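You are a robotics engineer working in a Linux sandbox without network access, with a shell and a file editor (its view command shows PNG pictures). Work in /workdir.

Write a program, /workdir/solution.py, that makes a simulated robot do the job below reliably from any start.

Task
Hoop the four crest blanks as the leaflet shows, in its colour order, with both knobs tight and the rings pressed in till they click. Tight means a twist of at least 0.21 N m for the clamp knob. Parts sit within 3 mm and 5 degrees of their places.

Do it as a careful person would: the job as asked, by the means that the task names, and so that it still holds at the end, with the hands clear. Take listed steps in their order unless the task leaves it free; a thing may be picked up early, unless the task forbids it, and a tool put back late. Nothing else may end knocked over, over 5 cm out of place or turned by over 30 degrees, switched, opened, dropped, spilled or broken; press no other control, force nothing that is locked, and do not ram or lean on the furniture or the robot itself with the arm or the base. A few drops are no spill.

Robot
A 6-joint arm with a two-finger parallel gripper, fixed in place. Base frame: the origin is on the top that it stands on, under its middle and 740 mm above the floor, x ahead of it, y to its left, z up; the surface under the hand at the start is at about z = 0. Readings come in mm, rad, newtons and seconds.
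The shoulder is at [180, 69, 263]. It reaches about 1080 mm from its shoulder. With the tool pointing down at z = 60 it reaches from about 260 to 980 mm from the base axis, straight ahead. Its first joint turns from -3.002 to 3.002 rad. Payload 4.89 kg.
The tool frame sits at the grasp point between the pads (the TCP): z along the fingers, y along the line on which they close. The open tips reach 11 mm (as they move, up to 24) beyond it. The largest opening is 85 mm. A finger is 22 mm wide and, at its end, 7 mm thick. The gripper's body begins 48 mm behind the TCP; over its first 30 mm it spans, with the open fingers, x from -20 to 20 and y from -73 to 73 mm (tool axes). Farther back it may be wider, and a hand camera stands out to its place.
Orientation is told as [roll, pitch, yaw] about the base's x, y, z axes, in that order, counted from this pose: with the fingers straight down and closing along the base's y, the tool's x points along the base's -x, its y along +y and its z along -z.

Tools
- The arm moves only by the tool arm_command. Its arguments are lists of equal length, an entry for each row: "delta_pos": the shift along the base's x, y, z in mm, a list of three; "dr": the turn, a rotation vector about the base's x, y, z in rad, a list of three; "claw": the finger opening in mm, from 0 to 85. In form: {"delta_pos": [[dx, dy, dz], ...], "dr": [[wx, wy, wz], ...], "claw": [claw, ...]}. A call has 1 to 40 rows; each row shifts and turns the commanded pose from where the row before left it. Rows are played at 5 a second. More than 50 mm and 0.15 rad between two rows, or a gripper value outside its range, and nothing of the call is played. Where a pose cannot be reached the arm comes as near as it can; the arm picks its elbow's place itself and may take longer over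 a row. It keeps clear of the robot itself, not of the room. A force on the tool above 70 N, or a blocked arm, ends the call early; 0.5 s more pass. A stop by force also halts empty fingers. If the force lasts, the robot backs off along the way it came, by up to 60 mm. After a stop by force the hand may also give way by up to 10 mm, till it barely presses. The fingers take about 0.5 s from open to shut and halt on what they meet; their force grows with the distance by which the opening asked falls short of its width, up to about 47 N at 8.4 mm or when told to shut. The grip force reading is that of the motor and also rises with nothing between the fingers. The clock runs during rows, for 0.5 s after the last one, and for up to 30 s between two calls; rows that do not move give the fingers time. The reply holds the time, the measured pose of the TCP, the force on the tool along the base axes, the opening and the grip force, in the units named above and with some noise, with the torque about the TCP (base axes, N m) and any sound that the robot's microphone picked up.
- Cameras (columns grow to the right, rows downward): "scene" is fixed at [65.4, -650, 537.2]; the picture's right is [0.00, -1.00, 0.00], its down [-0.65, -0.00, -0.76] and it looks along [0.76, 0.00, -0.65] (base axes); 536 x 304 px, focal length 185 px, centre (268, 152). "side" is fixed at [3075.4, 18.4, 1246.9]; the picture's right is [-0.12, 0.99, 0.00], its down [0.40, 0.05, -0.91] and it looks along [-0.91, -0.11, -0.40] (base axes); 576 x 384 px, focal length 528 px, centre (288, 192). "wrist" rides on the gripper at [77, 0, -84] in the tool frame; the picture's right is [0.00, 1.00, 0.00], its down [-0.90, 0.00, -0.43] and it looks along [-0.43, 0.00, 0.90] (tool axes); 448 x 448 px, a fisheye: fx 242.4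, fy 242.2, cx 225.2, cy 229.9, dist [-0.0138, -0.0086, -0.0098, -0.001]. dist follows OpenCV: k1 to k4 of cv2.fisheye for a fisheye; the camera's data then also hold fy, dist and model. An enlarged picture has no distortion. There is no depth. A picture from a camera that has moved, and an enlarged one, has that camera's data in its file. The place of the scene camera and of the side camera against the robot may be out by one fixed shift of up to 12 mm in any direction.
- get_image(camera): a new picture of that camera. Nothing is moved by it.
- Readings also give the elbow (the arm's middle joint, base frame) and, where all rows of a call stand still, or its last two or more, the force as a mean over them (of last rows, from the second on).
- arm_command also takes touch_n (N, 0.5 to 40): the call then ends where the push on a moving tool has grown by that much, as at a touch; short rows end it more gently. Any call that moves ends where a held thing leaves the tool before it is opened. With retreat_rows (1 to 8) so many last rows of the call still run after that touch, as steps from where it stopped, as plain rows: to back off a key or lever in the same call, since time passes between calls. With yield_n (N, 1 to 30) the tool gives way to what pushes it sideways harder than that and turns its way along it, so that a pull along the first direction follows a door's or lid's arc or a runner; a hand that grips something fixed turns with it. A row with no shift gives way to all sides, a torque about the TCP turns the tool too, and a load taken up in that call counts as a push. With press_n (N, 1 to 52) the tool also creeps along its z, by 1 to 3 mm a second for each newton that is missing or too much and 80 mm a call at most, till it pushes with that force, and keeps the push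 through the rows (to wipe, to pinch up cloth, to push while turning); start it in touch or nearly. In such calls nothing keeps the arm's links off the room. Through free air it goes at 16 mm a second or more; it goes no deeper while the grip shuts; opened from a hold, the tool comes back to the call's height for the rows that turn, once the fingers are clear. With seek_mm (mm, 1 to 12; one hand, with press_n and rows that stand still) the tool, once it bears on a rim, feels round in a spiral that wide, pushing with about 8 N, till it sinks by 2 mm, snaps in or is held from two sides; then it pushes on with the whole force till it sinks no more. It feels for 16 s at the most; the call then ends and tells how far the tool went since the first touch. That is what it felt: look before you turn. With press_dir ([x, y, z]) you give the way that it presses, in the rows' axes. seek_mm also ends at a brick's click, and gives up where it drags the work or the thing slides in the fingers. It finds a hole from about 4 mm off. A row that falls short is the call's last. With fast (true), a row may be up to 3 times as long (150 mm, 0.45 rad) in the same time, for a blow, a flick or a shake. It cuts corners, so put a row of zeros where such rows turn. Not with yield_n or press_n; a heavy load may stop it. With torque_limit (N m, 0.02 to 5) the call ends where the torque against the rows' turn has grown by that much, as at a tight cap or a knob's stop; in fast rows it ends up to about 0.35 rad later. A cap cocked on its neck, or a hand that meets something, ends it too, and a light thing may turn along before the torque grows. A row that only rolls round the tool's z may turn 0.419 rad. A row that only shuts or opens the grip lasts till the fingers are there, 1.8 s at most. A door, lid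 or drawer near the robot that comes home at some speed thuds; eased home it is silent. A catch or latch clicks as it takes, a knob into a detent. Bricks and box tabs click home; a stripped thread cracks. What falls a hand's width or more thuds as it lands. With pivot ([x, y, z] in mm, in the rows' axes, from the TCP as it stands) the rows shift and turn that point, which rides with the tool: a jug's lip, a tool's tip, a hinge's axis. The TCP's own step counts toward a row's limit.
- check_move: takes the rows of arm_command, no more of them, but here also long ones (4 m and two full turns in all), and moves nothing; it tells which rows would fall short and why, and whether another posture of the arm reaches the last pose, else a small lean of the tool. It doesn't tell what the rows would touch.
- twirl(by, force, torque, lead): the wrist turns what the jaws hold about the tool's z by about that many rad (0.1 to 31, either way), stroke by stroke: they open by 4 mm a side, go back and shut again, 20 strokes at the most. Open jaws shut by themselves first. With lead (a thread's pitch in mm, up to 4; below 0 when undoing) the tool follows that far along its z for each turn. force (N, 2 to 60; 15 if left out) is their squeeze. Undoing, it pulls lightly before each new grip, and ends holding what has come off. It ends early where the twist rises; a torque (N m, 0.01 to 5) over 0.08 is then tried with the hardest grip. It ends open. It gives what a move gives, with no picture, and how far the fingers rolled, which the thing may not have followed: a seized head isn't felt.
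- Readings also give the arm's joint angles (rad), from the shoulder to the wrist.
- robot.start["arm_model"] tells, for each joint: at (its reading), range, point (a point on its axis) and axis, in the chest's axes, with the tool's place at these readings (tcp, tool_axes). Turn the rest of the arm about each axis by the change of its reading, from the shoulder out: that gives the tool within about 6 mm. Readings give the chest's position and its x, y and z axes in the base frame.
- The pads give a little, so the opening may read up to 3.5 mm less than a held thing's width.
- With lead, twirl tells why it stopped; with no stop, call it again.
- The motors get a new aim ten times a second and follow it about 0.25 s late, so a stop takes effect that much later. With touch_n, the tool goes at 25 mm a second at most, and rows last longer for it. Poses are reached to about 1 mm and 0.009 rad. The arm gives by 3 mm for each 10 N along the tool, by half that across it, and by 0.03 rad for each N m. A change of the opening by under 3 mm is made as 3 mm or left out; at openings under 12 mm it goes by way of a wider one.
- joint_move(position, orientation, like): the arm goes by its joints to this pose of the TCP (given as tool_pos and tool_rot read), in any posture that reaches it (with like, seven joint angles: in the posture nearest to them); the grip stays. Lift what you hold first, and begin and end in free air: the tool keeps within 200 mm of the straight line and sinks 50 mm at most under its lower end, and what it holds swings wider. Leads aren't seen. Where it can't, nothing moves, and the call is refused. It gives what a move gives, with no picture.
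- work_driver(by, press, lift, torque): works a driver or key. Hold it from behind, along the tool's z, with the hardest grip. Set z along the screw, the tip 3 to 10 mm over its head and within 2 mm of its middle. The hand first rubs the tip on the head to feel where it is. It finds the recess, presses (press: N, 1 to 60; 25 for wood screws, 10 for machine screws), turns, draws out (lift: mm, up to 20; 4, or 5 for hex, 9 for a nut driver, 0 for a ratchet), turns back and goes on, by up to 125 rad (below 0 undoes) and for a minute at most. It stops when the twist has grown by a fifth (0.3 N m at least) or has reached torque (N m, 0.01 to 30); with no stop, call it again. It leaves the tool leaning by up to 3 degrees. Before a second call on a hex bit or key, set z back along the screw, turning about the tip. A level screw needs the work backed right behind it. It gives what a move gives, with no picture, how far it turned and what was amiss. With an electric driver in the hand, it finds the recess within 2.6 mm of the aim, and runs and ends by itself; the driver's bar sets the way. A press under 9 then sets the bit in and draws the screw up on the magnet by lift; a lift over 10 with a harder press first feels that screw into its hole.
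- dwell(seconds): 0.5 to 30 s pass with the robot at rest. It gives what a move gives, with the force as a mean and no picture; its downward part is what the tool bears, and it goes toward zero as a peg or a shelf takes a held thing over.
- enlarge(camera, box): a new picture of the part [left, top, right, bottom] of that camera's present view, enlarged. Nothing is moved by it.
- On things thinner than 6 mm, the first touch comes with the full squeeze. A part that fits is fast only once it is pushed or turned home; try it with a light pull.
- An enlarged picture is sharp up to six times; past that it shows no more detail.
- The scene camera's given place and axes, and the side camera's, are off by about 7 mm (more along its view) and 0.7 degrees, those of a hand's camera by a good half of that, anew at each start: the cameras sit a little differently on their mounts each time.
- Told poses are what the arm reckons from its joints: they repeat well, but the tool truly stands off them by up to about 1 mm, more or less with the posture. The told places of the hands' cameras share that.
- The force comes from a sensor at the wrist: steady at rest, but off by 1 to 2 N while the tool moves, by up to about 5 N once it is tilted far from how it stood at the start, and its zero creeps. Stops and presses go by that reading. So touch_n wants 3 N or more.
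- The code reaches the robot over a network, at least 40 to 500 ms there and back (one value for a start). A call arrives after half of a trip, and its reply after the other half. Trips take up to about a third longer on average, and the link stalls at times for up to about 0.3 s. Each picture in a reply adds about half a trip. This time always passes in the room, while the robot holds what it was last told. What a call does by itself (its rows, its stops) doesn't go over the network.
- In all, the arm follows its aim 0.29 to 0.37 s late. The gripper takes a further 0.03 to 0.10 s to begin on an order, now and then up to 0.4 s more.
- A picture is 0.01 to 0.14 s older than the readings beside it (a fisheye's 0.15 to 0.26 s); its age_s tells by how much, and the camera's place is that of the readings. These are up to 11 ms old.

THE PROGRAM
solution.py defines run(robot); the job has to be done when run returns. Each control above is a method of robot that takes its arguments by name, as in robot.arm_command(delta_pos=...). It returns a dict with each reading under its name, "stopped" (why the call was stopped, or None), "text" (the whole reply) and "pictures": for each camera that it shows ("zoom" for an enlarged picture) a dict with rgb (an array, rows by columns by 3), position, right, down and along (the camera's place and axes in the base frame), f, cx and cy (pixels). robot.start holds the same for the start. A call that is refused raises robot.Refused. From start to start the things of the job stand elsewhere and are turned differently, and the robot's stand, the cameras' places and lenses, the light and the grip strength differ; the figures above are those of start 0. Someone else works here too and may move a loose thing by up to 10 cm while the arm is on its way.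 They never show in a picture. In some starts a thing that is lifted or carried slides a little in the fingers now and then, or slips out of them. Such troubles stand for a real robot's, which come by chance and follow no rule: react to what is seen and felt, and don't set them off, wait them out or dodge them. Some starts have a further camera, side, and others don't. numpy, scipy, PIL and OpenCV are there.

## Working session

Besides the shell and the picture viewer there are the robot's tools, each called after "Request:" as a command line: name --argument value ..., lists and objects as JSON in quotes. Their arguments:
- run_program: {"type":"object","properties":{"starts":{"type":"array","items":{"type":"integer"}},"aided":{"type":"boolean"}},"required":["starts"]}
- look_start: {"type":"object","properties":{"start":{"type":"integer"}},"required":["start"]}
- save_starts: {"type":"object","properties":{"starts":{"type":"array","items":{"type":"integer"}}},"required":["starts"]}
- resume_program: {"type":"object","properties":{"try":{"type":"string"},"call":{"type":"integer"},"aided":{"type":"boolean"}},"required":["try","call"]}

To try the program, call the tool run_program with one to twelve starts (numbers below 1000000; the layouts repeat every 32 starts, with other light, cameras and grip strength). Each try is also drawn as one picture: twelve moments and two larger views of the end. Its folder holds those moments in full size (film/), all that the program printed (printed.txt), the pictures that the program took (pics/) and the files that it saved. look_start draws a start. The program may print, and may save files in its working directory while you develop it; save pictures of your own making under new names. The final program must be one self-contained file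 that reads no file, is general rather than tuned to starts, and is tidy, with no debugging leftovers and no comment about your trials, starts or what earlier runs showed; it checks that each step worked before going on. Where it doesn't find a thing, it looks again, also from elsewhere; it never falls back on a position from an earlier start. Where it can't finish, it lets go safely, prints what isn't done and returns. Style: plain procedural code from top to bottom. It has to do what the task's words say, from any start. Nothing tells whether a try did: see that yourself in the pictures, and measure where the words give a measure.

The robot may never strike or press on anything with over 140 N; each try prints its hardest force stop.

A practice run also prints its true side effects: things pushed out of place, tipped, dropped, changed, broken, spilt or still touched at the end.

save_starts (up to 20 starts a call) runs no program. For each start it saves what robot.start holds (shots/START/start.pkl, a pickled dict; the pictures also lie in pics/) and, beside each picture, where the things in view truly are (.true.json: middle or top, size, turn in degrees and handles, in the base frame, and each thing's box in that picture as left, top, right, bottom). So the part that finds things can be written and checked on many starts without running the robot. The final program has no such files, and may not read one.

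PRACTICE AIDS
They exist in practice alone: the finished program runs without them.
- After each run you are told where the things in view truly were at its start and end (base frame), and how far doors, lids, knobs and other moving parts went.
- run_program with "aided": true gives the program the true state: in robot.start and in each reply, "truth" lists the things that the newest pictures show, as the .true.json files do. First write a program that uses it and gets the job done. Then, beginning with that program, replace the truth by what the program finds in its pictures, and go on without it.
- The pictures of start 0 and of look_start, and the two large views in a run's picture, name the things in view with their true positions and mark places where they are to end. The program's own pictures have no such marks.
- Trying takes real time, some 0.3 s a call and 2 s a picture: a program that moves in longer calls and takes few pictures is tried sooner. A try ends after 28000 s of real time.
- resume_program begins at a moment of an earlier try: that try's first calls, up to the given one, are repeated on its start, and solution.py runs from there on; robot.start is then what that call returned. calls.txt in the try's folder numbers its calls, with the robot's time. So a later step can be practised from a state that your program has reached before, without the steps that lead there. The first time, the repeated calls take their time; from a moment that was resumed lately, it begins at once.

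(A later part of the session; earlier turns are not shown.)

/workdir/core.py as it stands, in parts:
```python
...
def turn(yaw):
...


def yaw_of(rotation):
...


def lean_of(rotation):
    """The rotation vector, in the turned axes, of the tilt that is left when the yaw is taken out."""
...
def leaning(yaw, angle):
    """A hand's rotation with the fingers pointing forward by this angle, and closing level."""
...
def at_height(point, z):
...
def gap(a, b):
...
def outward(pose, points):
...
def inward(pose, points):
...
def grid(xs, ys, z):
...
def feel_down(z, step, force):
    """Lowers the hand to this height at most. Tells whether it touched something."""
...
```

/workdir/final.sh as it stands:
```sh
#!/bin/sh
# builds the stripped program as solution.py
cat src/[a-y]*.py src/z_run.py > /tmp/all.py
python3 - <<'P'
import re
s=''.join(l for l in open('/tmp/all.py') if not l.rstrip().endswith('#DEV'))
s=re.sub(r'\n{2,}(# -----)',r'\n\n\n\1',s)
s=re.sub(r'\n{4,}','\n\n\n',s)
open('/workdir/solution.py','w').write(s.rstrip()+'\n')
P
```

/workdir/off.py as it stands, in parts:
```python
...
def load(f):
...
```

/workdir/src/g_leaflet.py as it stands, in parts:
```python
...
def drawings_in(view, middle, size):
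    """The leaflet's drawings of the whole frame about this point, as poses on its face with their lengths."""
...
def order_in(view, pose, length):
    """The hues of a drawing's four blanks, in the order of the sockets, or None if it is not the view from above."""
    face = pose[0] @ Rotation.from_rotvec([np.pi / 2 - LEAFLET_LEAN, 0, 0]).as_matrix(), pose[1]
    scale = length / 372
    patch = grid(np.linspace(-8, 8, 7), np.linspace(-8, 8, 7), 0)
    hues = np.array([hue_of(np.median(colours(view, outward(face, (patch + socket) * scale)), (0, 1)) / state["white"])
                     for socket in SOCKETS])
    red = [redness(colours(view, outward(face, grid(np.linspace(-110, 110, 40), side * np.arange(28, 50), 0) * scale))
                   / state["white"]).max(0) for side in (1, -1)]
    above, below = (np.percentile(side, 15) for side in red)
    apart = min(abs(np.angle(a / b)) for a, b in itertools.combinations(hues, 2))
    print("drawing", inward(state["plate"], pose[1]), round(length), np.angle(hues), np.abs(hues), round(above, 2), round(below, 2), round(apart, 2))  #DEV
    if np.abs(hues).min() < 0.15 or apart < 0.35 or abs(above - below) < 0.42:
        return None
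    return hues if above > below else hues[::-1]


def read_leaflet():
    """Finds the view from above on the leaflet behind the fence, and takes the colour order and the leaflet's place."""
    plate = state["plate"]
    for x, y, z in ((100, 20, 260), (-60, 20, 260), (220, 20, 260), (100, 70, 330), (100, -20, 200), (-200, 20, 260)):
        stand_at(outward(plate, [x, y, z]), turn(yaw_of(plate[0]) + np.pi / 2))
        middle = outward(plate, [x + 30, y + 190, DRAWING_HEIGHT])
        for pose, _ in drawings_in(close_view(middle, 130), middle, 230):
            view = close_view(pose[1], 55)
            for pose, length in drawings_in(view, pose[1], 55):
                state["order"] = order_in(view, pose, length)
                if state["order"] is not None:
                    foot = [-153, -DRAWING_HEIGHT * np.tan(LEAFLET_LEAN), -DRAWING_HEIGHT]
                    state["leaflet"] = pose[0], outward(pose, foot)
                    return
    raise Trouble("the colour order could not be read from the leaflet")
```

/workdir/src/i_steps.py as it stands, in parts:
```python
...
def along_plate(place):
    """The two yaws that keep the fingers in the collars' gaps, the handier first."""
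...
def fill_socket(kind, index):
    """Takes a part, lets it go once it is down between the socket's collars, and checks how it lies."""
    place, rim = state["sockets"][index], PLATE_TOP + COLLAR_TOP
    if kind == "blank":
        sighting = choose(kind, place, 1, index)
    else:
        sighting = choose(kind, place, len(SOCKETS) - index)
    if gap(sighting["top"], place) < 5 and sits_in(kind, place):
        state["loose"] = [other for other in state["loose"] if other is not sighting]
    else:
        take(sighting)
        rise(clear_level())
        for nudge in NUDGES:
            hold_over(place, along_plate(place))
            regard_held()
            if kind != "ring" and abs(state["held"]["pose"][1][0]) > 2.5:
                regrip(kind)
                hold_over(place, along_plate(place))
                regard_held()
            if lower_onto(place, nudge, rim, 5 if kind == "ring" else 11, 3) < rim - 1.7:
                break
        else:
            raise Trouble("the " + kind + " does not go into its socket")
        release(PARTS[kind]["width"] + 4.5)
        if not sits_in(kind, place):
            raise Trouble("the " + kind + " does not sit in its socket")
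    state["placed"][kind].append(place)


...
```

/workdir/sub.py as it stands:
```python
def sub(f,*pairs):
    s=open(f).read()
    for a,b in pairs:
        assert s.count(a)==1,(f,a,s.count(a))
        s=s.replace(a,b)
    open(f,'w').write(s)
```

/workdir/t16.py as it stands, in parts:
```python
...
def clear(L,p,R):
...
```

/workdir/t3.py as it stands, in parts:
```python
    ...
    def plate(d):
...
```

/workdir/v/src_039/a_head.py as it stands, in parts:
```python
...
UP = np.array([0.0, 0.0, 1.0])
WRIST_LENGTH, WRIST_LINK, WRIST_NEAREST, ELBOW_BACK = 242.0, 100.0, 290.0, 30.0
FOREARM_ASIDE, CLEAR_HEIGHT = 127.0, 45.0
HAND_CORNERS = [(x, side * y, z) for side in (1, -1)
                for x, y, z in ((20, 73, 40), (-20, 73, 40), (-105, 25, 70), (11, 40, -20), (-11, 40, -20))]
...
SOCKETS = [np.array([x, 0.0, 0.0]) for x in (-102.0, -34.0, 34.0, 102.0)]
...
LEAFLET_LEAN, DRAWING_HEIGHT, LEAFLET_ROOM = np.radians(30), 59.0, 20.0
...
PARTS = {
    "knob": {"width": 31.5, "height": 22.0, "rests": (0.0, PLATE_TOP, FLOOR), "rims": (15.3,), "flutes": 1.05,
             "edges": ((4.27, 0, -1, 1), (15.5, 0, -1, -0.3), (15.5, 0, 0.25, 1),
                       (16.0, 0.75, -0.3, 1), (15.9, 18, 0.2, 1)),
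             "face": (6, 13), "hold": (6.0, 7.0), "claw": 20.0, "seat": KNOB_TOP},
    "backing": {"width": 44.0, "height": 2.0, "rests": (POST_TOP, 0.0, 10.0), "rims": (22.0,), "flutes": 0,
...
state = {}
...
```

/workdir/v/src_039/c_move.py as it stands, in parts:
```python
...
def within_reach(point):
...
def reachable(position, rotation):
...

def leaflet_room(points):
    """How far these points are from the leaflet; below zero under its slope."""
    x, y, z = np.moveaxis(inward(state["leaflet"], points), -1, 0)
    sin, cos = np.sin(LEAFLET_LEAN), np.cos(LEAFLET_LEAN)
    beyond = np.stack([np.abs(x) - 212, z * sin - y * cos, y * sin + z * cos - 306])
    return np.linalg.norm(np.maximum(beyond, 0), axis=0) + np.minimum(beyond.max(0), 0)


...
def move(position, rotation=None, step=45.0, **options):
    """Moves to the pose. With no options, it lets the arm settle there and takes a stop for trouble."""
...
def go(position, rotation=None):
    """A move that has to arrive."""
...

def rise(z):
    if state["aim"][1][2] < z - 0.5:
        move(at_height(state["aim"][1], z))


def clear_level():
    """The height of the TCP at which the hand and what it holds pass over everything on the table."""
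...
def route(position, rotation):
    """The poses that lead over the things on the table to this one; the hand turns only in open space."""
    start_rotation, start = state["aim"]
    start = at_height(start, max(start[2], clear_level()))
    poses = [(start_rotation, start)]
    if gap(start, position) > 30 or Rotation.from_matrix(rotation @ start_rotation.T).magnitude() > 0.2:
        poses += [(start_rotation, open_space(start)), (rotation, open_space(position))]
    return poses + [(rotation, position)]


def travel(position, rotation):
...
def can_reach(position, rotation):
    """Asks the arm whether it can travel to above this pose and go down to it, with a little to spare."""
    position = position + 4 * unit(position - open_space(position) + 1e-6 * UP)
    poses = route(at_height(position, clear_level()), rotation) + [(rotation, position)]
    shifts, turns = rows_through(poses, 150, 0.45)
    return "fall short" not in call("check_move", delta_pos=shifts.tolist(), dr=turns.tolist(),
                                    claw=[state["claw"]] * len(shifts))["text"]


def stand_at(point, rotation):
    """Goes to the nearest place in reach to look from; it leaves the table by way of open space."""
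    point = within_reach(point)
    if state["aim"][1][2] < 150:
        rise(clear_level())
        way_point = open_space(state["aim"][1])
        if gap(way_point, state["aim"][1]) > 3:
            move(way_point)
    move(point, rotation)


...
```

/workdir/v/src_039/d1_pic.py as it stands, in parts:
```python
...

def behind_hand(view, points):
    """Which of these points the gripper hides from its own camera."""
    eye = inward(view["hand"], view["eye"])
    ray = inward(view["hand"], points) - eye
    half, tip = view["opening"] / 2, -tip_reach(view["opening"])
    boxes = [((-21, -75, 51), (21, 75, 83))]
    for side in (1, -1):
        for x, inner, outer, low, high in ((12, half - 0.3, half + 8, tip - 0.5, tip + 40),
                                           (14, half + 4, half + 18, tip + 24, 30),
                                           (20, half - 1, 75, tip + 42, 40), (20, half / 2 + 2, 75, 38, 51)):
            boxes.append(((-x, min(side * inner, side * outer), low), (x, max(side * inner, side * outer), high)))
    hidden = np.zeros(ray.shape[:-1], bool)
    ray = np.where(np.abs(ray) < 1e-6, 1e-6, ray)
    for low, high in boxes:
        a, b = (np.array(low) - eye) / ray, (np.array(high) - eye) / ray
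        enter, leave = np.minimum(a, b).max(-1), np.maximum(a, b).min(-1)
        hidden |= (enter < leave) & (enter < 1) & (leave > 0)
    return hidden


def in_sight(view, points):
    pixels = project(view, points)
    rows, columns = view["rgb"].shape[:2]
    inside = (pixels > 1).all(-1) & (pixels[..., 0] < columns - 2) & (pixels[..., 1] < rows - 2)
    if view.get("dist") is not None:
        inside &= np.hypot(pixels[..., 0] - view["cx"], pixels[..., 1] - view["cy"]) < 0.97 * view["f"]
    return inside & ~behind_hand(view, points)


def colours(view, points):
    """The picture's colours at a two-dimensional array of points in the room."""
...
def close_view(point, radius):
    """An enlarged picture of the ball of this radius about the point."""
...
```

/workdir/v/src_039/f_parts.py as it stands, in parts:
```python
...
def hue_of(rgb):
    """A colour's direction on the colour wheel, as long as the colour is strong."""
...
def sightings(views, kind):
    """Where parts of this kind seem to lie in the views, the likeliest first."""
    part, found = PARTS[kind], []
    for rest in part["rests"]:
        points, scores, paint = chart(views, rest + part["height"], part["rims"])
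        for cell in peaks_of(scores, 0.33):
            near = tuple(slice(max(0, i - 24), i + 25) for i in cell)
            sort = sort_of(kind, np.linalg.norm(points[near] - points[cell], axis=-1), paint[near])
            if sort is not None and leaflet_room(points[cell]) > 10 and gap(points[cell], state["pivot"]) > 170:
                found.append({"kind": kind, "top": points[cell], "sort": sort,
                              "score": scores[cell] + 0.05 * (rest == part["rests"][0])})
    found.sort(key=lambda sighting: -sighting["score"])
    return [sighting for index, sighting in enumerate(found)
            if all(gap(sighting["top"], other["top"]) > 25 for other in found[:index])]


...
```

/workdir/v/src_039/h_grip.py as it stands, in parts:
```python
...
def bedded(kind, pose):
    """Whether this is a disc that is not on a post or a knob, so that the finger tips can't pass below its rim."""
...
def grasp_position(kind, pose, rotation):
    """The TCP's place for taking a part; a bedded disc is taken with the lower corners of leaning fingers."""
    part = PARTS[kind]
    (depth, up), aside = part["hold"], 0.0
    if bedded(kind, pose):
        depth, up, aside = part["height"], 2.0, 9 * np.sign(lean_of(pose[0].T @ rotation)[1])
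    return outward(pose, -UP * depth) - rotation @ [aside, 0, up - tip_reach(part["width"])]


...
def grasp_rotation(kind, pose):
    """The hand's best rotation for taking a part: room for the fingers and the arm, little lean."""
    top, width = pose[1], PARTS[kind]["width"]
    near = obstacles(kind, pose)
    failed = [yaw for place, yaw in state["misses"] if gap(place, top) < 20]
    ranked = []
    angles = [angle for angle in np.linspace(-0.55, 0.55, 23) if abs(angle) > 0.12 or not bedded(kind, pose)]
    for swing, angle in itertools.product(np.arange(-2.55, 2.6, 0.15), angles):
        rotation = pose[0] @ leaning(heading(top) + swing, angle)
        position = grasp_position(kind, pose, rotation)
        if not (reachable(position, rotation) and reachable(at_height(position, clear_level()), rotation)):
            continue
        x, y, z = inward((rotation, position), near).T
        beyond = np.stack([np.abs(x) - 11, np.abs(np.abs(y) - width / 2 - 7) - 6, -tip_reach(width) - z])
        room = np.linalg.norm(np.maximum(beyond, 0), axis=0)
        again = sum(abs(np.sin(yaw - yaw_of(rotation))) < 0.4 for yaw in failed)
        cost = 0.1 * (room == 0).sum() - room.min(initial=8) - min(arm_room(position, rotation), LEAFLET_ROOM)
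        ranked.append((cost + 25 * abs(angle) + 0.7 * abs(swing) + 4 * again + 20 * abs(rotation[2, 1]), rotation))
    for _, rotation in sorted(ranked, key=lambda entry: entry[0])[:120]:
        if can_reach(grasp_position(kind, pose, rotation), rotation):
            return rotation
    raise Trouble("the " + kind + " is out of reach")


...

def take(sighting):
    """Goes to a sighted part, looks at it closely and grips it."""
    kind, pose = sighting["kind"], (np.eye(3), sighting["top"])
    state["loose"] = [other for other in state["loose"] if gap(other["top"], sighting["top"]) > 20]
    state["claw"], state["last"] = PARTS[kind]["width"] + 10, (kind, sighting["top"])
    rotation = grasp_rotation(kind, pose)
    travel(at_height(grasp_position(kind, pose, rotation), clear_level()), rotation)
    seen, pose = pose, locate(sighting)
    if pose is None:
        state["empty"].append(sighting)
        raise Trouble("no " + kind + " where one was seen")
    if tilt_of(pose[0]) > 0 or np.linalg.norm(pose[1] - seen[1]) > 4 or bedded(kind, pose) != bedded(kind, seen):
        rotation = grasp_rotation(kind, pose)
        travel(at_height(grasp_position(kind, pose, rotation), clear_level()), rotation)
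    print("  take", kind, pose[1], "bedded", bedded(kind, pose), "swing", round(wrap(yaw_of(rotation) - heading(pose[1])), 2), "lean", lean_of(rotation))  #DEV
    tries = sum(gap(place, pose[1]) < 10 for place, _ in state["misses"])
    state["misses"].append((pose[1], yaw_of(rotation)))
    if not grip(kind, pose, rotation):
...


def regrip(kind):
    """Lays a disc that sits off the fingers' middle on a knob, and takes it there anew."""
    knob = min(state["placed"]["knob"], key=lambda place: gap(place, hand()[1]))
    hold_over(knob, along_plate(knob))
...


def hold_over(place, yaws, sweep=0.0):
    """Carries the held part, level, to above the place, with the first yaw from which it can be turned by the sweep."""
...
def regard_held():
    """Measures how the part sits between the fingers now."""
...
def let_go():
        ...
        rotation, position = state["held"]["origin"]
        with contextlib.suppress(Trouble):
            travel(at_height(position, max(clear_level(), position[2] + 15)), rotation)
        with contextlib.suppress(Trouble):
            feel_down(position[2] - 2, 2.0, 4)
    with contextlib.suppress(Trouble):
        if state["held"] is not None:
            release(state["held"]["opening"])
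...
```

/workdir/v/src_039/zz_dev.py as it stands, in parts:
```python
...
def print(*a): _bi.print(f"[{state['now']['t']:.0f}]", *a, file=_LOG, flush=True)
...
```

View /workdir/v/a.png

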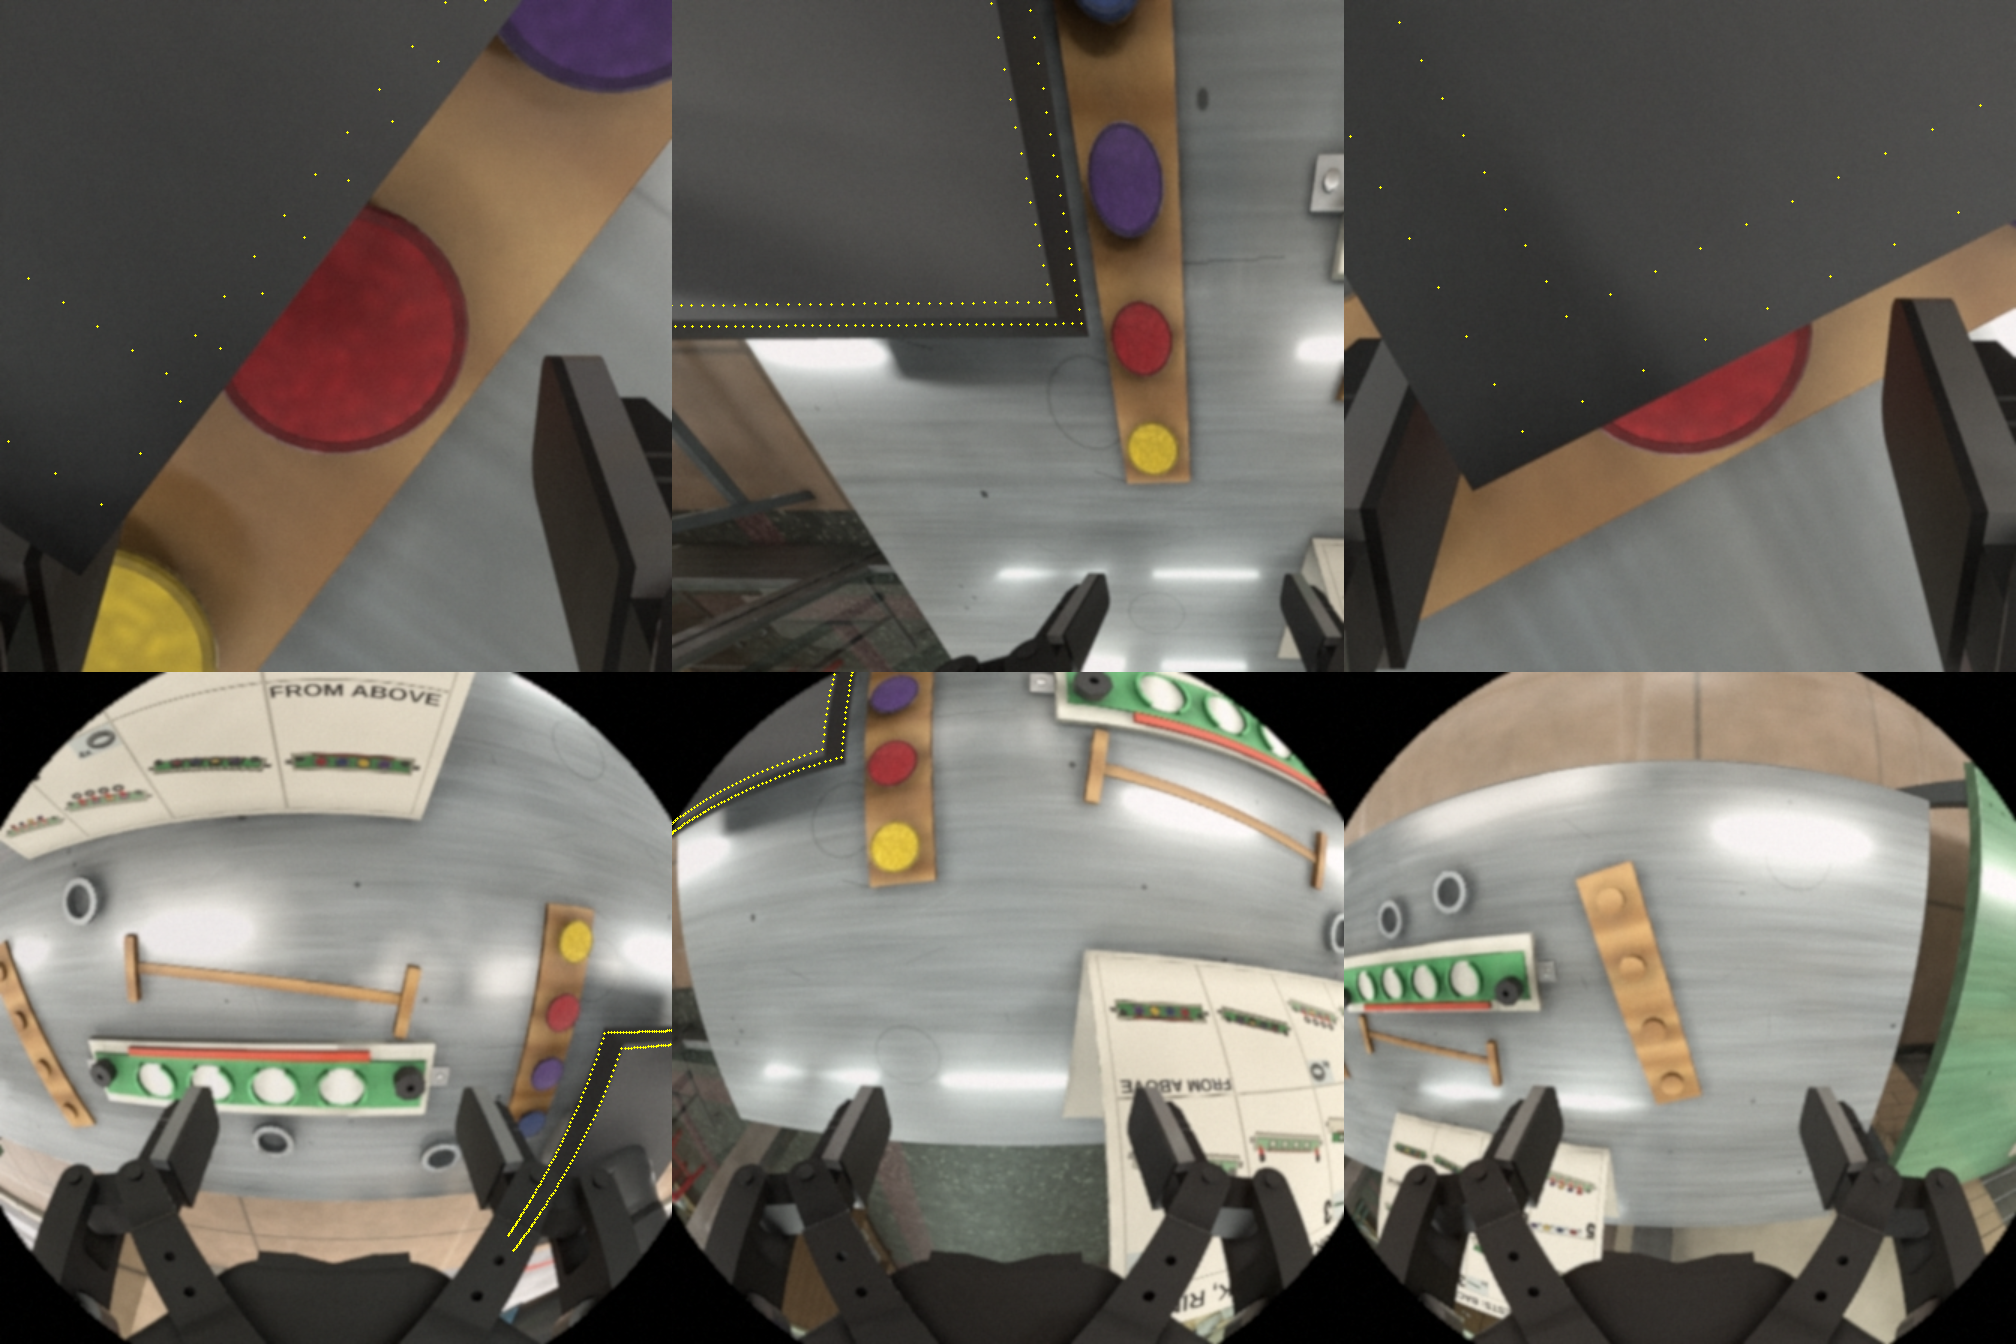

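```bash
cd /workdir && python3 - <<'E'
from sub import sub
sub('src/a_head.py',
 ('FOREARM_ASIDE, CLEAR_HEIGHT = 127.0, 45.0\n','FOREARM_ASIDE, CLEAR_HEIGHT, STEEP_LEAN = 127.0, 45.0, 0.57\nROBOT_SLAB = (-135, -217, 70), (152, 132, 101)\n'))
sub('src/c_move.py',
 ('def leaflet_room(points):','''def slab_room(points):
    """How far these points are from the raised slab that the robot stands on."""
    return np.linalg.norm(points - np.clip(points, *ROBOT_SLAB), axis=-1)


def leaflet_room(points):'''),
 ('''def rise(z):
    if state["aim"][1][2] < z - 0.5:
        move(at_height(state["aim"][1], z))
''','''def over(position, rotation, z):
    """The place at this height from which the hand comes down: straight, or along its own axis beside the slab."""
    way = rotation[:, 2] / rotation[2, 2] if slab_room(at_height(position, ROBOT_SLAB[0][2])) < 70 else UP
    return position + way * (z - position[2])


def rise(z):
    rotation, position = state["aim"]
    if position[2] < z - 0.5:
        move(over(position, rotation, z))
'''),
 ('start = at_height(start, max(start[2], clear_level()))','start = over(start, start_rotation, max(start[2], clear_level()))'),
 ('''    poses = route(at_height(position, clear_level()), rotation) + [(rotation, position)]
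''','''    poses = route(over(position, rotation, clear_level()), rotation)
    poses += [(rotation, position + 20 * UP), (rotation, position)]
'''),
 ('''    point = within_reach(point)
    if state["aim"][1][2] < 150:''','''    overhang = WRIST_LENGTH * (rotation[:, 2] - UP)
    point = within_reach(point + overhang) - overhang
    if state["aim"][1][2] < 150:'''))
sub('src/d1_pic.py',
 ('''def behind_hand(view, points):
    """Which of these points the gripper hides from its own camera."""
    eye = inward(view["hand"], view["eye"])
    ray = inward(view["hand"], points) - eye
''','''def behind_boxes(eye, points, boxes):
    """Which of these points are hidden from the eye by boxes, each given by its low and its high corner."""
    hidden = np.zeros(points.shape[:-1], bool)
    ray = np.where(np.abs(points - eye) < 1e-6, 1e-6, points - eye)
    for low, high in boxes:
        a, b = (np.array(low) - eye) / ray, (np.array(high) - eye) / ray
        enter, leave = np.minimum(a, b).max(-1), np.maximum(a, b).min(-1)
        hidden |= (enter < leave) & (enter < 1) & (leave > 0)
    return hidden


def behind_hand(view, points):
    """Which of these points the gripper hides from its own camera."""
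'''),
 ('''    hidden = np.zeros(ray.shape[:-1], bool)
    ray = np.where(np.abs(ray) < 1e-6, 1e-6, ray)
    for low, high in boxes:
        a, b = (np.array(low) - eye) / ray, (np.array(high) - eye) / ray
        enter, leave = np.minimum(a, b).max(-1), np.maximum(a, b).min(-1)
        hidden |= (enter < leave) & (enter < 1) & (leave > 0)
    return hidden


def in_sight''','''    return behind_boxes(inward(view["hand"], view["eye"]), inward(view["hand"], points), boxes)


def in_sight'''),
 ('return inside & ~behind_hand(view, points)','return inside & ~behind_hand(view, points) & ~behind_boxes(view["eye"], points, [ROBOT_SLAB])'))
sub('src/f_parts.py',
 (' and gap(points[cell], state["pivot"]) > 170:',':'))
sub('src/g_leaflet.py',
 ('''    patch = grid(np.linspace(-8, 8, 7), np.linspace(-8, 8, 7), 0)
    hues = np.array([hue_of(np.median(colours(view, outward(face, (patch + socket) * scale)), (0, 1)) / state["white"])
                     for socket in SOCKETS])
''','''    whole = in_sight(view, outward(face, grid(np.linspace(-210, 210, 15), [-40, 40], 0) * scale)).all()
    patch = grid(np.linspace(-8, 8, 7), np.linspace(-8, 8, 7), 0).reshape(-1, 3)
    paint = colours(view, outward(face, (patch + np.array(SOCKETS)[:, None]) * scale)) / state["white"]
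    hues = hue_of(np.median(paint, 1))
    uneven = np.abs(hue_of(paint) / hues[:, None] - 1).max()
'''),
 ('round(apart, 2))  #DEV','round(apart, 2), whole, round(uneven, 2))  #DEV'),
 ('    if np.abs(hues).min() < 0.15 or apart','    if not whole or uneven > 0.6 or np.abs(hues).min() < 0.15 or apart'),
 ('''    for x, y, z in ((100, 20, 260), (-60, 20, 260), (220, 20, 260), (100, 70, 330), (100, -20, 200), (-200, 20, 260)):
        stand_at(outward(plate, [x, y, z]), turn(yaw_of(plate[0]) + np.pi / 2))
        middle = outward(plate, [x + 30, y + 190, DRAWING_HEIGHT])
        for pose, _ in drawings_in(close_view(middle, 130), middle, 230):
            view = close_view(pose[1], 55)
            for pose, length in drawings_in(view, pose[1], 55):
''','''    for x, y, z in ((140, 80, 280), (20, 80, 280), (260, 80, 280), (140, 120, 330), (140, 20, 240), (-150, 80, 280)):
        stand_at(outward(plate, [x, y, z]), leaning(yaw_of(plate[0]) + np.pi / 2, 0.5))
        middle = outward(plate, [x, 260, DRAWING_HEIGHT])
        for pose, _ in drawings_in(close_view(middle, 175), middle, 230):
            view = close_view(pose[1], 60)
            for pose, length in drawings_in(view, pose[1], 60):
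'''))
sub('src/h_grip.py',
 ('''    """The TCP's place for taking a part; a bedded disc is taken with the lower corners of leaning fingers."""
    part = PARTS[kind]
    (depth, up), aside = part["hold"], 0.0
    if bedded(kind, pose):
        depth, up, aside = part["height"], 2.0, 9 * np.sign(lean_of(pose[0].T @ rotation)[1])
''','''    """The TCP's place for taking a part; at a bedded disc or a steep lean the fingers use their lower corners."""
    part, lean = PARTS[kind], lean_of(pose[0].T @ rotation)[1]
    (depth, up), aside = part["hold"], 5 * np.sign(lean) * (abs(lean) > STEEP_LEAN)
    if bedded(kind, pose):
        depth, up, aside = part["height"], 2.0, 9 * np.sign(lean)
'''),
 ('''room for the fingers and the arm, little lean."""''','''room for the fingers, the arm and the view, little lean."""'''),
 ('np.linspace(-0.55, 0.55, 23)','np.linspace(-1.0, 0.55, 32)'),
 ('''        if not (reachable(position, rotation) and reachable(at_height(position, clear_level()), rotation)):
            continue
''','''        start = over(position, rotation, clear_level())
        if not (reachable(position, rotation) and reachable(start, rotation)):
            continue
        sight = np.linspace(top, outward((rotation, start), state["lens"]["eye"]), 12)
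        swept = np.r_[sight, np.linspace(position, start, 5), outward((rotation, position), HAND_CORNERS)]
'''),
 ('''        ranked.append((cost + 25 * abs(angle) + 0.7 * abs(swing) + 4 * again + 20 * abs(rotation[2, 1]), rotation))
''','''        cost += 25 * abs(angle) + 0.7 * abs(swing) + 20 * abs(rotation[2, 1]) - slab_room(swept).min(initial=30)
        ranked.append((cost + 4 * again, rotation))
'''),
 ('''    rotation = grasp_rotation(kind, pose)
    travel(at_height(grasp_position(kind, pose, rotation), clear_level()), rotation)
    seen, pose''','''    rotation = approach(kind, pose)
    seen, pose'''),
 ('''        rotation = grasp_rotation(kind, pose)
        travel(at_height(grasp_position(kind, pose, rotation), clear_level()), rotation)
''','''        rotation = approach(kind, pose)
'''),
 ('''def take(sighting):''','''def approach(kind, pose):
    """Goes to above a part with the best rotation for taking it, and gives that rotation."""
    rotation = grasp_rotation(kind, pose)
    travel(over(grasp_position(kind, pose, rotation), rotation, clear_level()), rotation)
    return rotation


def take(sighting):'''),
 ('''            travel(at_height(position, max(clear_level(), position[2] + 15)), rotation)
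''','''            travel(over(position, rotation, max(clear_level(), position[2] + 15)), rotation)
            go(position + 15 * UP, rotation)
'''),
 ('''def regrip(kind):
    """Lays a disc that sits off the fingers' middle on a knob, and takes it there anew."""
''','''def off_middle():
    """Whether the held part is a disc that sits too far aside for the fingers to pass between the collars."""
    return state["held"]["kind"] != "ring" and abs(state["held"]["pose"][1][0]) > 2.5


def regrip(kind):
    """Lays the held disc on a knob, and takes it there anew with upright fingers."""
'''))
sub('src/i_steps.py',
 ('''            hold_over(place, along_plate(place))
            regard_held()
            if kind != "ring" and abs(state["held"]["pose"][1][0]) > 2.5:
                regrip(kind)
                hold_over(place, along_plate(place))
                regard_held()
''','''            for _ in range(2):
                if off_middle():
                    regrip(kind)
                hold_over(place, along_plate(place))
                regard_held()
                if not off_middle():
                    break
'''))
E
./mk.sh && cat > t43.py <<'E'
# leaflet reading on stored close views
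import pickle,glob,re,numpy as np,core
np.set_printoptions(suppress=True,precision=2,linewidth=200)
import sys
for f in sys.argv[1:]:
    d=pickle.load(open(f+'/dump.pkl','rb')); core.state.clear(); core.state.update(d['state'])
    if core.state.get('leaflet') is None: continue
    P=core.outward(core.state['leaflet'],[153,34,59])
    print(f)
    for v in d['views']:
        if v['call']<60 and v.get('dist') is None and v['f']>900 and v['eye'][2]>200 and core.in_sight(v,P[None])[0]:
            for pose,length in core.drawings_in(v,P,60): core.order_in(v,pose,length)
E
python3 t43.py runs/036_* runs/038_* runs/040_* | cut -c1-170
```

```text
runs/036_start100
drawing [ 20.18 255.16  59.  ] 78 [-0.   -2.29  0.81 -1.55] [0.8  0.38 0.77 0.29] 0.64 -0.04 0.74 True 0.1
runs/036_start101
drawing [191.52 234.64  59.  ] 78 [ 0.   -2.28  0.8  -1.51] [0.81 0.38 0.78 0.3 ] 0.66 -0.03 0.77 True 0.12
runs/036_start102
drawing [ 60.32 277.26  59.  ] 78 [-0.   -2.3   0.81 -1.56] [0.79 0.38 0.77 0.3 ] 0.63 -0.04 0.74 True 0.08
runs/036_start110
drawing [ 74.63 259.97  59.  ] 78 [-0.   -2.29  0.8  -1.56] [0.77 0.37 0.78 0.29] 0.63 -0.04 0.74 True 0.13
runs/036_start96
drawing [ 87.48 292.52  59.  ] 77 [-0.01 -2.28  0.81 -1.6 ] [0.79 0.42 0.76 0.32] 0.63 -0.03 0.69 True 0.1
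runs/036_start97
drawing [ 60.01 298.61  59.  ] 77 [ 0.   -2.29  0.8  -1.49] [0.81 0.37 0.79 0.29] 0.65 -0.02 0.8 True 0.07
runs/036_start98
drawing [154.97 269.33  59.  ] 78 [-0.   -2.3   0.8  -1.54] [0.8  0.39 0.78 0.3 ] 0.65 -0.03 0.76 True 0.07
runs/036_start99
drawing [265.53 309.7   59.  ] 77 [ 0.   -2.25  0.8  -1.5 ] [0.83 0.37 0.79 0.3 ] 0.63 -0.03 0.75 True 0.1
runs/038_start101
drawing [192.   235.09  59.  ] 79 [ 0.   -2.28  0.8  -1.52] [0.81 0.38 0.77 0.3 ] 0.67 -0.03 0.76 True 0.12
runs/038_start103
drawing [128.55 210.98  59.  ] 78 [-0.02 -2.3   0.81 -1.61] [0.79 0.4  0.76 0.32] 0.66 -0.02 0.68 True 0.08
runs/038_start104
drawing [254.65 229.11  59.  ] 78 [ 0.01 -2.27  0.78 -1.46] [0.84 0.34 0.8  0.28] 0.67 -0.02 0.76 True 0.09
runs/038_start105
drawing [ 34.67 276.81  59.  ] 78 [ 0.01 -2.3   0.79 -1.52] [0.81 0.37 0.79 0.29] 0.65 -0.03 0.78 True 0.11
runs/038_start106
drawing [237.98 233.81  59.  ] 78 [-0.   -2.3   0.78 -1.52] [0.78 0.37 0.76 0.3 ] 0.68 -0.02 0.78 True 0.05
runs/038_start107
drawing [109.15 211.02  59.  ] 78 [ 0.02 -2.29  0.79 -1.41] [0.82 0.35 0.8  0.27] 0.64 -0.04 0.77 True 0.11
runs/038_start108
drawing [231.02 242.86  59.  ] 77 [-0.   -2.28  0.8  -1.51] [0.8  0.38 0.77 0.3 ] 0.66 -0.03 0.77 True 0.08
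runs/038_start109
drawing [ 39.03 202.62  59.  ] 78 [ 0.02 -2.26  0.79 -1.45] [0.81 0.35 0.8  0.28] 0.66 -0.02 0.76 True 0.05
runs/040_start18
drawing [223.97 299.73  59.  ] 68 [-0.    3.01  2.23  2.19] [0.75 0.18 0.33 0.39] 0.62 -0.06 0.04 False 1.71
runs/040_start21
drawing [111.21 289.75  59.  ] 77 [ 0.01 -2.27  0.78 -1.47] [0.82 0.36 0.79 0.29] 0.65 -0.02 0.77 True 0.07
```

```bash
cd /workdir && python3 - <<'E'
from sub import sub
sub('src/h_grip.py',
 ('''        with contextlib.suppress(Trouble):
            travel(over(position, rotation, max(clear_level(), position[2] + 15)), rotation)
            go(position + 15 * UP, rotation)
        with contextlib.suppress(Trouble):
            feel_down(position[2] - 2, 2.0, 4)
''','''        try:
            travel(over(position, rotation, max(clear_level(), position[2] + 15)), rotation)
        except Trouble:
            position = at_height(state["aim"][1], position[2])
        with contextlib.suppress(Trouble):
            move(position - 2 * UP, step=2.0, touch_n=4)
'''))
E
./mk.sh && python3 lint.py
```

```text
unused top []
undefined top side
undefined top x
undefined top y
undefined top z
shadows save_point {'_RESUME'}
long lines 14 256 lines 1614
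keys {'shoulder': 4, 'robot': 2, 'plate': 29, 'white': 6, 'empty': 2, 'order': 3, 'home': 2, 'placed': 11, 'held': 25, 'loose': 11, 'links': 4, 'aside': 5, 'sockets': 3, 'clutter': 3, 'lens': 5, 'bias': 2, 'frame': 6, 'pivot': 11, 'aim': 30, 'mount': 3, 'leaflet': 2, 'looks': 2, 'misses': 3, 'last': 6, 'claw': 12, 'now': 19}
```

Request:
run_program --starts '[21,18]' --aided true

```text
start 21: the program ran to its end; ended at 1245 s after 474 calls; force stops 0; side effects: none; picture: runs/041_start21/film.png
truly, at the start (base frame, mm): crest frame middle [472.0, -231.0, 20.0], turned 172.0 degrees; backing disc middle [788.0, -48.0, 20.0], turned -165.0 degrees; crest blank middle [171.0, -208.0, 21.0], turned -179.0 degrees; backing disc middle [807.0, -120.0, 20.0], turned -165.0 degrees; crest blank middle [167.0, -58.0, 21.0], turned -179.0 degrees; backing disc middle [827.0, -193.0, 20.0], turned -165.0 degrees; crest blank middle [173.0, -283.0, 21.0], turned -179.0 degrees; backing disc middle [847.0, -265.0, 20.0], turned -165.0 degrees; crest blank middle [169.0, -133.0, 21.0], turned -179.0 degrees; clamp knob middle [689.0, -29.0, 11.0], turned 179.0 degrees; clamp knob middle [384.0, -63.0, 11.0], turned 53.0 degrees; hoop ring middle [661.0, -328.0, 7.0], turned 179.0 degrees; hoop ring middle [478.0, -37.0, 7.0], turned -10.0 degrees; hoop ring middle [593.0, -19.0, 7.0], turned -69.0 degrees; hoop ring middle [274.0, -7.0, 7.0], turned -178.0 degrees
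truly, at the end (base frame, mm): crest frame middle [500.0, -125.0, 20.0], turned 180.0 degrees; backing disc middle [602.0, -126.0, 18.0], turned -150.0 degrees; crest blank middle [602.0, -126.0, 21.0], turned 28.0 degrees; backing disc middle [534.0, -125.0, 18.0], turned -146.0 degrees; crest blank middle [534.0, -125.0, 21.0], turned -171.0 degrees; backing disc middle [466.0, -124.0, 18.0], turned -141.0 degrees; crest blank middle [466.0, -125.0, 21.0], turned 27.0 degrees; backing disc middle [398.0, -124.0, 18.0], turned -136.0 degrees; crest blank middle [398.0, -125.0, 21.0], turned -171.0 degrees; clamp knob middle [668.0, -137.0, 28.0], turned -168.0 degrees; clamp knob middle [332.0, -137.0, 28.0], turned 102.0 degrees; hoop ring middle [398.0, -125.0, 30.0], turned -141.0 degrees; hoop ring middle [534.0, -125.0, 30.0], turned 2.0 degrees; hoop ring middle [602.0, -125.0, 30.0], turned -53.0 degrees; hoop ring middle [466.0, -125.0, 30.0], turned -146.0 degrees; frame rest middle [472.0, -231.0, 6.0], turned 172.0 degrees

start 18: the program ran to its end; ended at 1045 s after 396 calls; force stops 0; side effects: none; picture: runs/041_start18/film.png
truly, at the start (base frame, mm): crest frame middle [508.0, -221.0, 16.0], turned -47.0 degrees; backing disc middle [895.0, -243.0, 20.0], turned 156.0 degrees; crest blank middle [398.0, 113.0, 21.0], turned 120.0 degrees; backing disc middle [864.0, -311.0, 20.0], turned 156.0 degrees; crest blank middle [528.0, 188.0, 21.0], turned 120.0 degrees; backing disc middle [833.0, -380.0, 20.0], turned 156.0 degrees; crest blank middle [333.0, 76.0, 21.0], turned 120.0 degrees; backing disc middle [802.0, -448.0, 20.0], turned 156.0 degrees; crest blank middle [463.0, 151.0, 21.0], turned 120.0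 degrees; clamp knob middle [845.0, -140.0, 11.0], turned 82.0 degrees; clamp knob middle [580.0, 127.0, 11.0], turned -179.0 degrees; hoop ring middle [743.0, -95.0, 7.0], turned 131.0 degrees; hoop ring middle [777.0, 4.0, 7.0], turned -25.0 degrees; hoop ring middle [636.0, 30.0, 7.0], turned 123.0 degrees; hoop ring middle [643.0, 159.0, 7.0], turned 37.0 degrees; blank board middle [431.0, 132.0, 10.0], turned 120.0 degrees
truly, at the end (base frame, mm): crest frame middle [619.0, -89.0, 20.0], turned 135.0 degrees; backing disc middle [690.0, -162.0, 18.0], turned 136.0 degrees; crest blank middle [690.0, -162.0, 21.0], turned 72.0 degrees; backing disc middle [642.0, -114.0, 18.0], turned 143.0 degrees; crest blank middle [642.0, -114.0, 21.0], turned 69.0 degrees; backing disc middle [594.0, -65.0, 18.0], turned 144.0 degrees; crest blank middle [594.0, -65.0, 21.0], turned 88.0 degrees; backing disc middle [546.0, -18.0, 18.0], turned 150.0 degrees; crest blank middle [546.0, -17.0, 21.0], turned 72.0 degrees; clamp knob middle [729.0, -216.0, 28.0], turned 93.0 degrees; clamp knob middle [491.0, 22.0, 28.0], turned 176.0 degrees; hoop ring middle [691.0, -161.0, 30.0], turned 71.0 degrees; hoop ring middle [595.0, -65.0, 30.0], turned -58.0 degrees; hoop ring middle [643.0, -113.0, 30.0], turned 88.0 degrees; hoop ring middle [546.0, -17.0, 30.0], turned -10.0 degrees; blank board middle [431.0, 132.0, 10.0], turned 120.0 degrees
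```

```bash
cd /workdir && cut -c1-200 runs/041_start21/log.txt | grep -v "settled\|tilted" | (head -9; echo ...; sed -n '/STEP blank 1/,/STEP ring 1/p'; tail -2); grep -c "fall short" runs/041_start21/calls.log; grep "out of reach\|left the tool" runs/041_start*/calls.log | cut -c1-250; grep "drawing\|TROUBLE\|ROOM" runs/041_start18/log.txt
```

```text
[0] STEP finding the plate and reading the leaflet 0
[37] calibrate 0.9966996699669967 [  1.58  -3.2   -1.    -1.63 -10.27  -0.2    2.32   3.34  -5.78] 0.04032060018811734
[67] drawing [110.82 288.37  59.  ] 78 [ 0.01 -2.26  0.78 -1.47] [0.83 0.36 0.79 0.29] 0.66 -0.02 0.77 True 0.06
[67] stock knob [690. -29.  22.]0.71 [384. -64.  22.]0.68
[67] stock backing [788. -48.  21.]0.88 [ 808. -120.   21.]0.87 [ 846. -265.   21.]0.87 [ 826. -193.   21.]0.85 [590. -21.  12.]0.43
[67] stock blank [ 173. -284.   22.]0.68 [ 171. -134.   22.]0.66 [ 171. -208.   22.]0.66 [168. -58.  22.]0.56
[67] stock ring [478. -38.  15.]0.87 [ 661. -328.   15.]0.87 [274.  -6.  15.]0.82 [593. -19.  15.]0.77 [ 850. -266.   15.]0.36 [790. -46.  15.]0.33 [ 810. -120.   15.]0.32 [ 830. -194.   15.]0.31 [688
[67] stock frame [ 471.41 -231.61   12.  ]
[67] STEP frame 30
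...
0
[66] drawing [228.23 300.39  59.  ] 78 [-0.   -2.3   0.8  -1.57] [0.79 0.39 0.78 0.3 ] 0.65 -0.02 0.73 True 0.05
[1045] ROOM [(38, 23), (37, 34), (40, 37), (41, 63), (190, 95), (32, 96)]
```

```bash
cd /workdir && cut -c1-200 runs/041_start21/log.txt | grep -v "settled\|tilted" | sed -n '/STEP blank 1/,/STEP ring 1/p'; tail -2 runs/041_start21/log.txt
```

```text
[703] STEP blank 1 220
[714]   measure blank score 0.59 share 0.80 contrast 0.56 [ 170.64 -208.93   21.73] [-0.01 -0.02  0.  ]
[714]   take blank [ 170.88 -209.05   22.  ] bedded False swing -1.95 lean [ 0.   -0.25  0.  ]
[721]   grip: touched False top up the fingers [-0.34  0.87  3.96]
[734]   measure blank score 0.61 share 0.85 contrast 0.65 [ 603.44 -125.68   52.7 ] [ 0.01 -0.02  0.  ]
[734]   in hand: moved [ 0.87 -0.95 -0.96] axis [ 0.01  0.02 -0.  ] TRUTH crest blank [-0.33 -1.26  0.18] tilt 1
[743]   lowered: off [0.19 0.29] underside 22.8
[754]   height 21.738478020287168
[755] STEP blank 2 243
[761]   measure blank score 0.67 share 0.78 contrast 0.62 [167.07 -59.03  20.9 ] [ 0.02 -0.03  0.  ]
[761]   take blank [167.42 -59.05  22.  ] bedded False swing 1.96 lean [0.  0.8 0. ]
[767]   grip: touched False top up the fingers [3.76 0.01 3.01]
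[778]   measure blank score 0.60 share 0.83 contrast 0.68 [ 332.4  -137.9    60.15] [-0.02 -0.04  0.  ]
[778]   in hand: moved [ 0.27 -0.72 -0.21] axis [-0.03  0.01 -0.03] TRUTH crest blank [-0.26 -0.81 -0.25] tilt 0
[785]   lowered: off [-0.   -0.12] underside 39.05
[794]   grip: touched False top up the fingers [-0.47  0.24  3.38]
[802]   measure blank score 0.60 share 0.76 contrast 0.65 [ 534.47 -125.66   50.01] [-0.04  0.01  0.  ]
[802]   in hand: moved [-0.2  -0.4   0.31] axis [ 0.01  0.04 -0.  ] TRUTH crest blank [-0.67 -0.74  0.8 ] tilt 2
[810]   lowered: off [-0.26  0.46] underside 21.56
[821]   height 21.538478020287172
[822] STEP blank 3 278
[832]   measure blank score 0.65 share 0.75 contrast 0.62 [ 172.58 -283.95   21.63] [-0.01 -0.01 -0.  ]
[832]   take blank [ 172.78 -284.04   22.  ] bedded False swing -1.95 lean [ 0.  0. -0.]
[838]   grip: touched False top up the fingers [-0.26  0.51  3.28]
[851]   measure blank score 0.66 share 0.79 contrast 0.69 [ 466.43 -125.49   49.43] [-0.   -0.01  0.  ]
[851]   in hand: moved [ 0.39 -1.03 -0.36] axis [ 0.01 -0.   -0.  ] TRUTH crest blank [-0.04 -0.53  0.7 ] tilt 0
[859]   lowered: off [-0.04 -0.26] underside 21.93
[869]   height 21.638478020287174
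[871] STEP blank 4 299
[877]   measure blank score 0.70 share 0.92 contrast 0.65 [ 169.04 -133.83   21.87] [-0.02 -0.02  0.  ]
[877]   take blank [ 169.06 -133.83   22.  ] bedded False swing 1.67 lean [-0.   0.7  0. ]
[883]   grip: touched False top up the fingers [4.08 0.05 3.28]
[894]   measure blank score 0.63 share 0.91 contrast 0.70 [ 332.2  -137.35   58.05] [-0.03  0.01 -0.  ]
[894]   in hand: moved [ 0.59 -0.11 -0.33] axis [0.01 0.03 0.01] TRUTH crest blank [ 0.14  0.24 -0.12] tilt 0
[900]   lowered: off [ 0.05 -0.36] underside 38.98
[909]   grip: touched False top up the fingers [ 0.34 -0.52  3.89]
[918]   measure blank score 0.61 share 0.77 contrast 0.64 [ 398.87 -124.66   50.43] [0.04 0.01 0.  ]
[918]   in hand: moved [ 0.19  0.5  -0.27] axis [ 0.01 -0.04 -0.  ] TRUTH crest blank [-0.68  0.16  0.8 ] tilt 2
[928]   lowered: off [0.2  0.32] underside 21.47
[938]   height 21.738478020287168
[940] STEP ring 1 336
[1245] END
[1245] ROOM [(453, 22), (452, 32), (231, 34), (455, 34), (232, 36), (223, 38)]
```

```bash
cd /workdir && cp -r src v/src_041 && ./final.sh && python3 lint.py | head -7
```

```text
unused top ['run']
undefined top side
undefined top x
undefined top y
undefined top z
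long lines 0 120 lines 1525
keys {'leaflet': 2, 'empty': 2, 'aside': 5, 'sockets': 3, 'home': 2, 'lens': 5, 'misses': 3, 'last': 6, 'white': 6, 'now': 15, 'clutter': 3, 'shoulder': 4, 'looks': 2, 'aim': 30, 'held': 25, 'bias': 2, 'frame': 4, 'loose': 10, 'placed': 11, 'order': 3, 'plate': 26, 'links': 4, 'robot': 2, 'claw': 12, 'pivot': 11, 'mount': 3}
```

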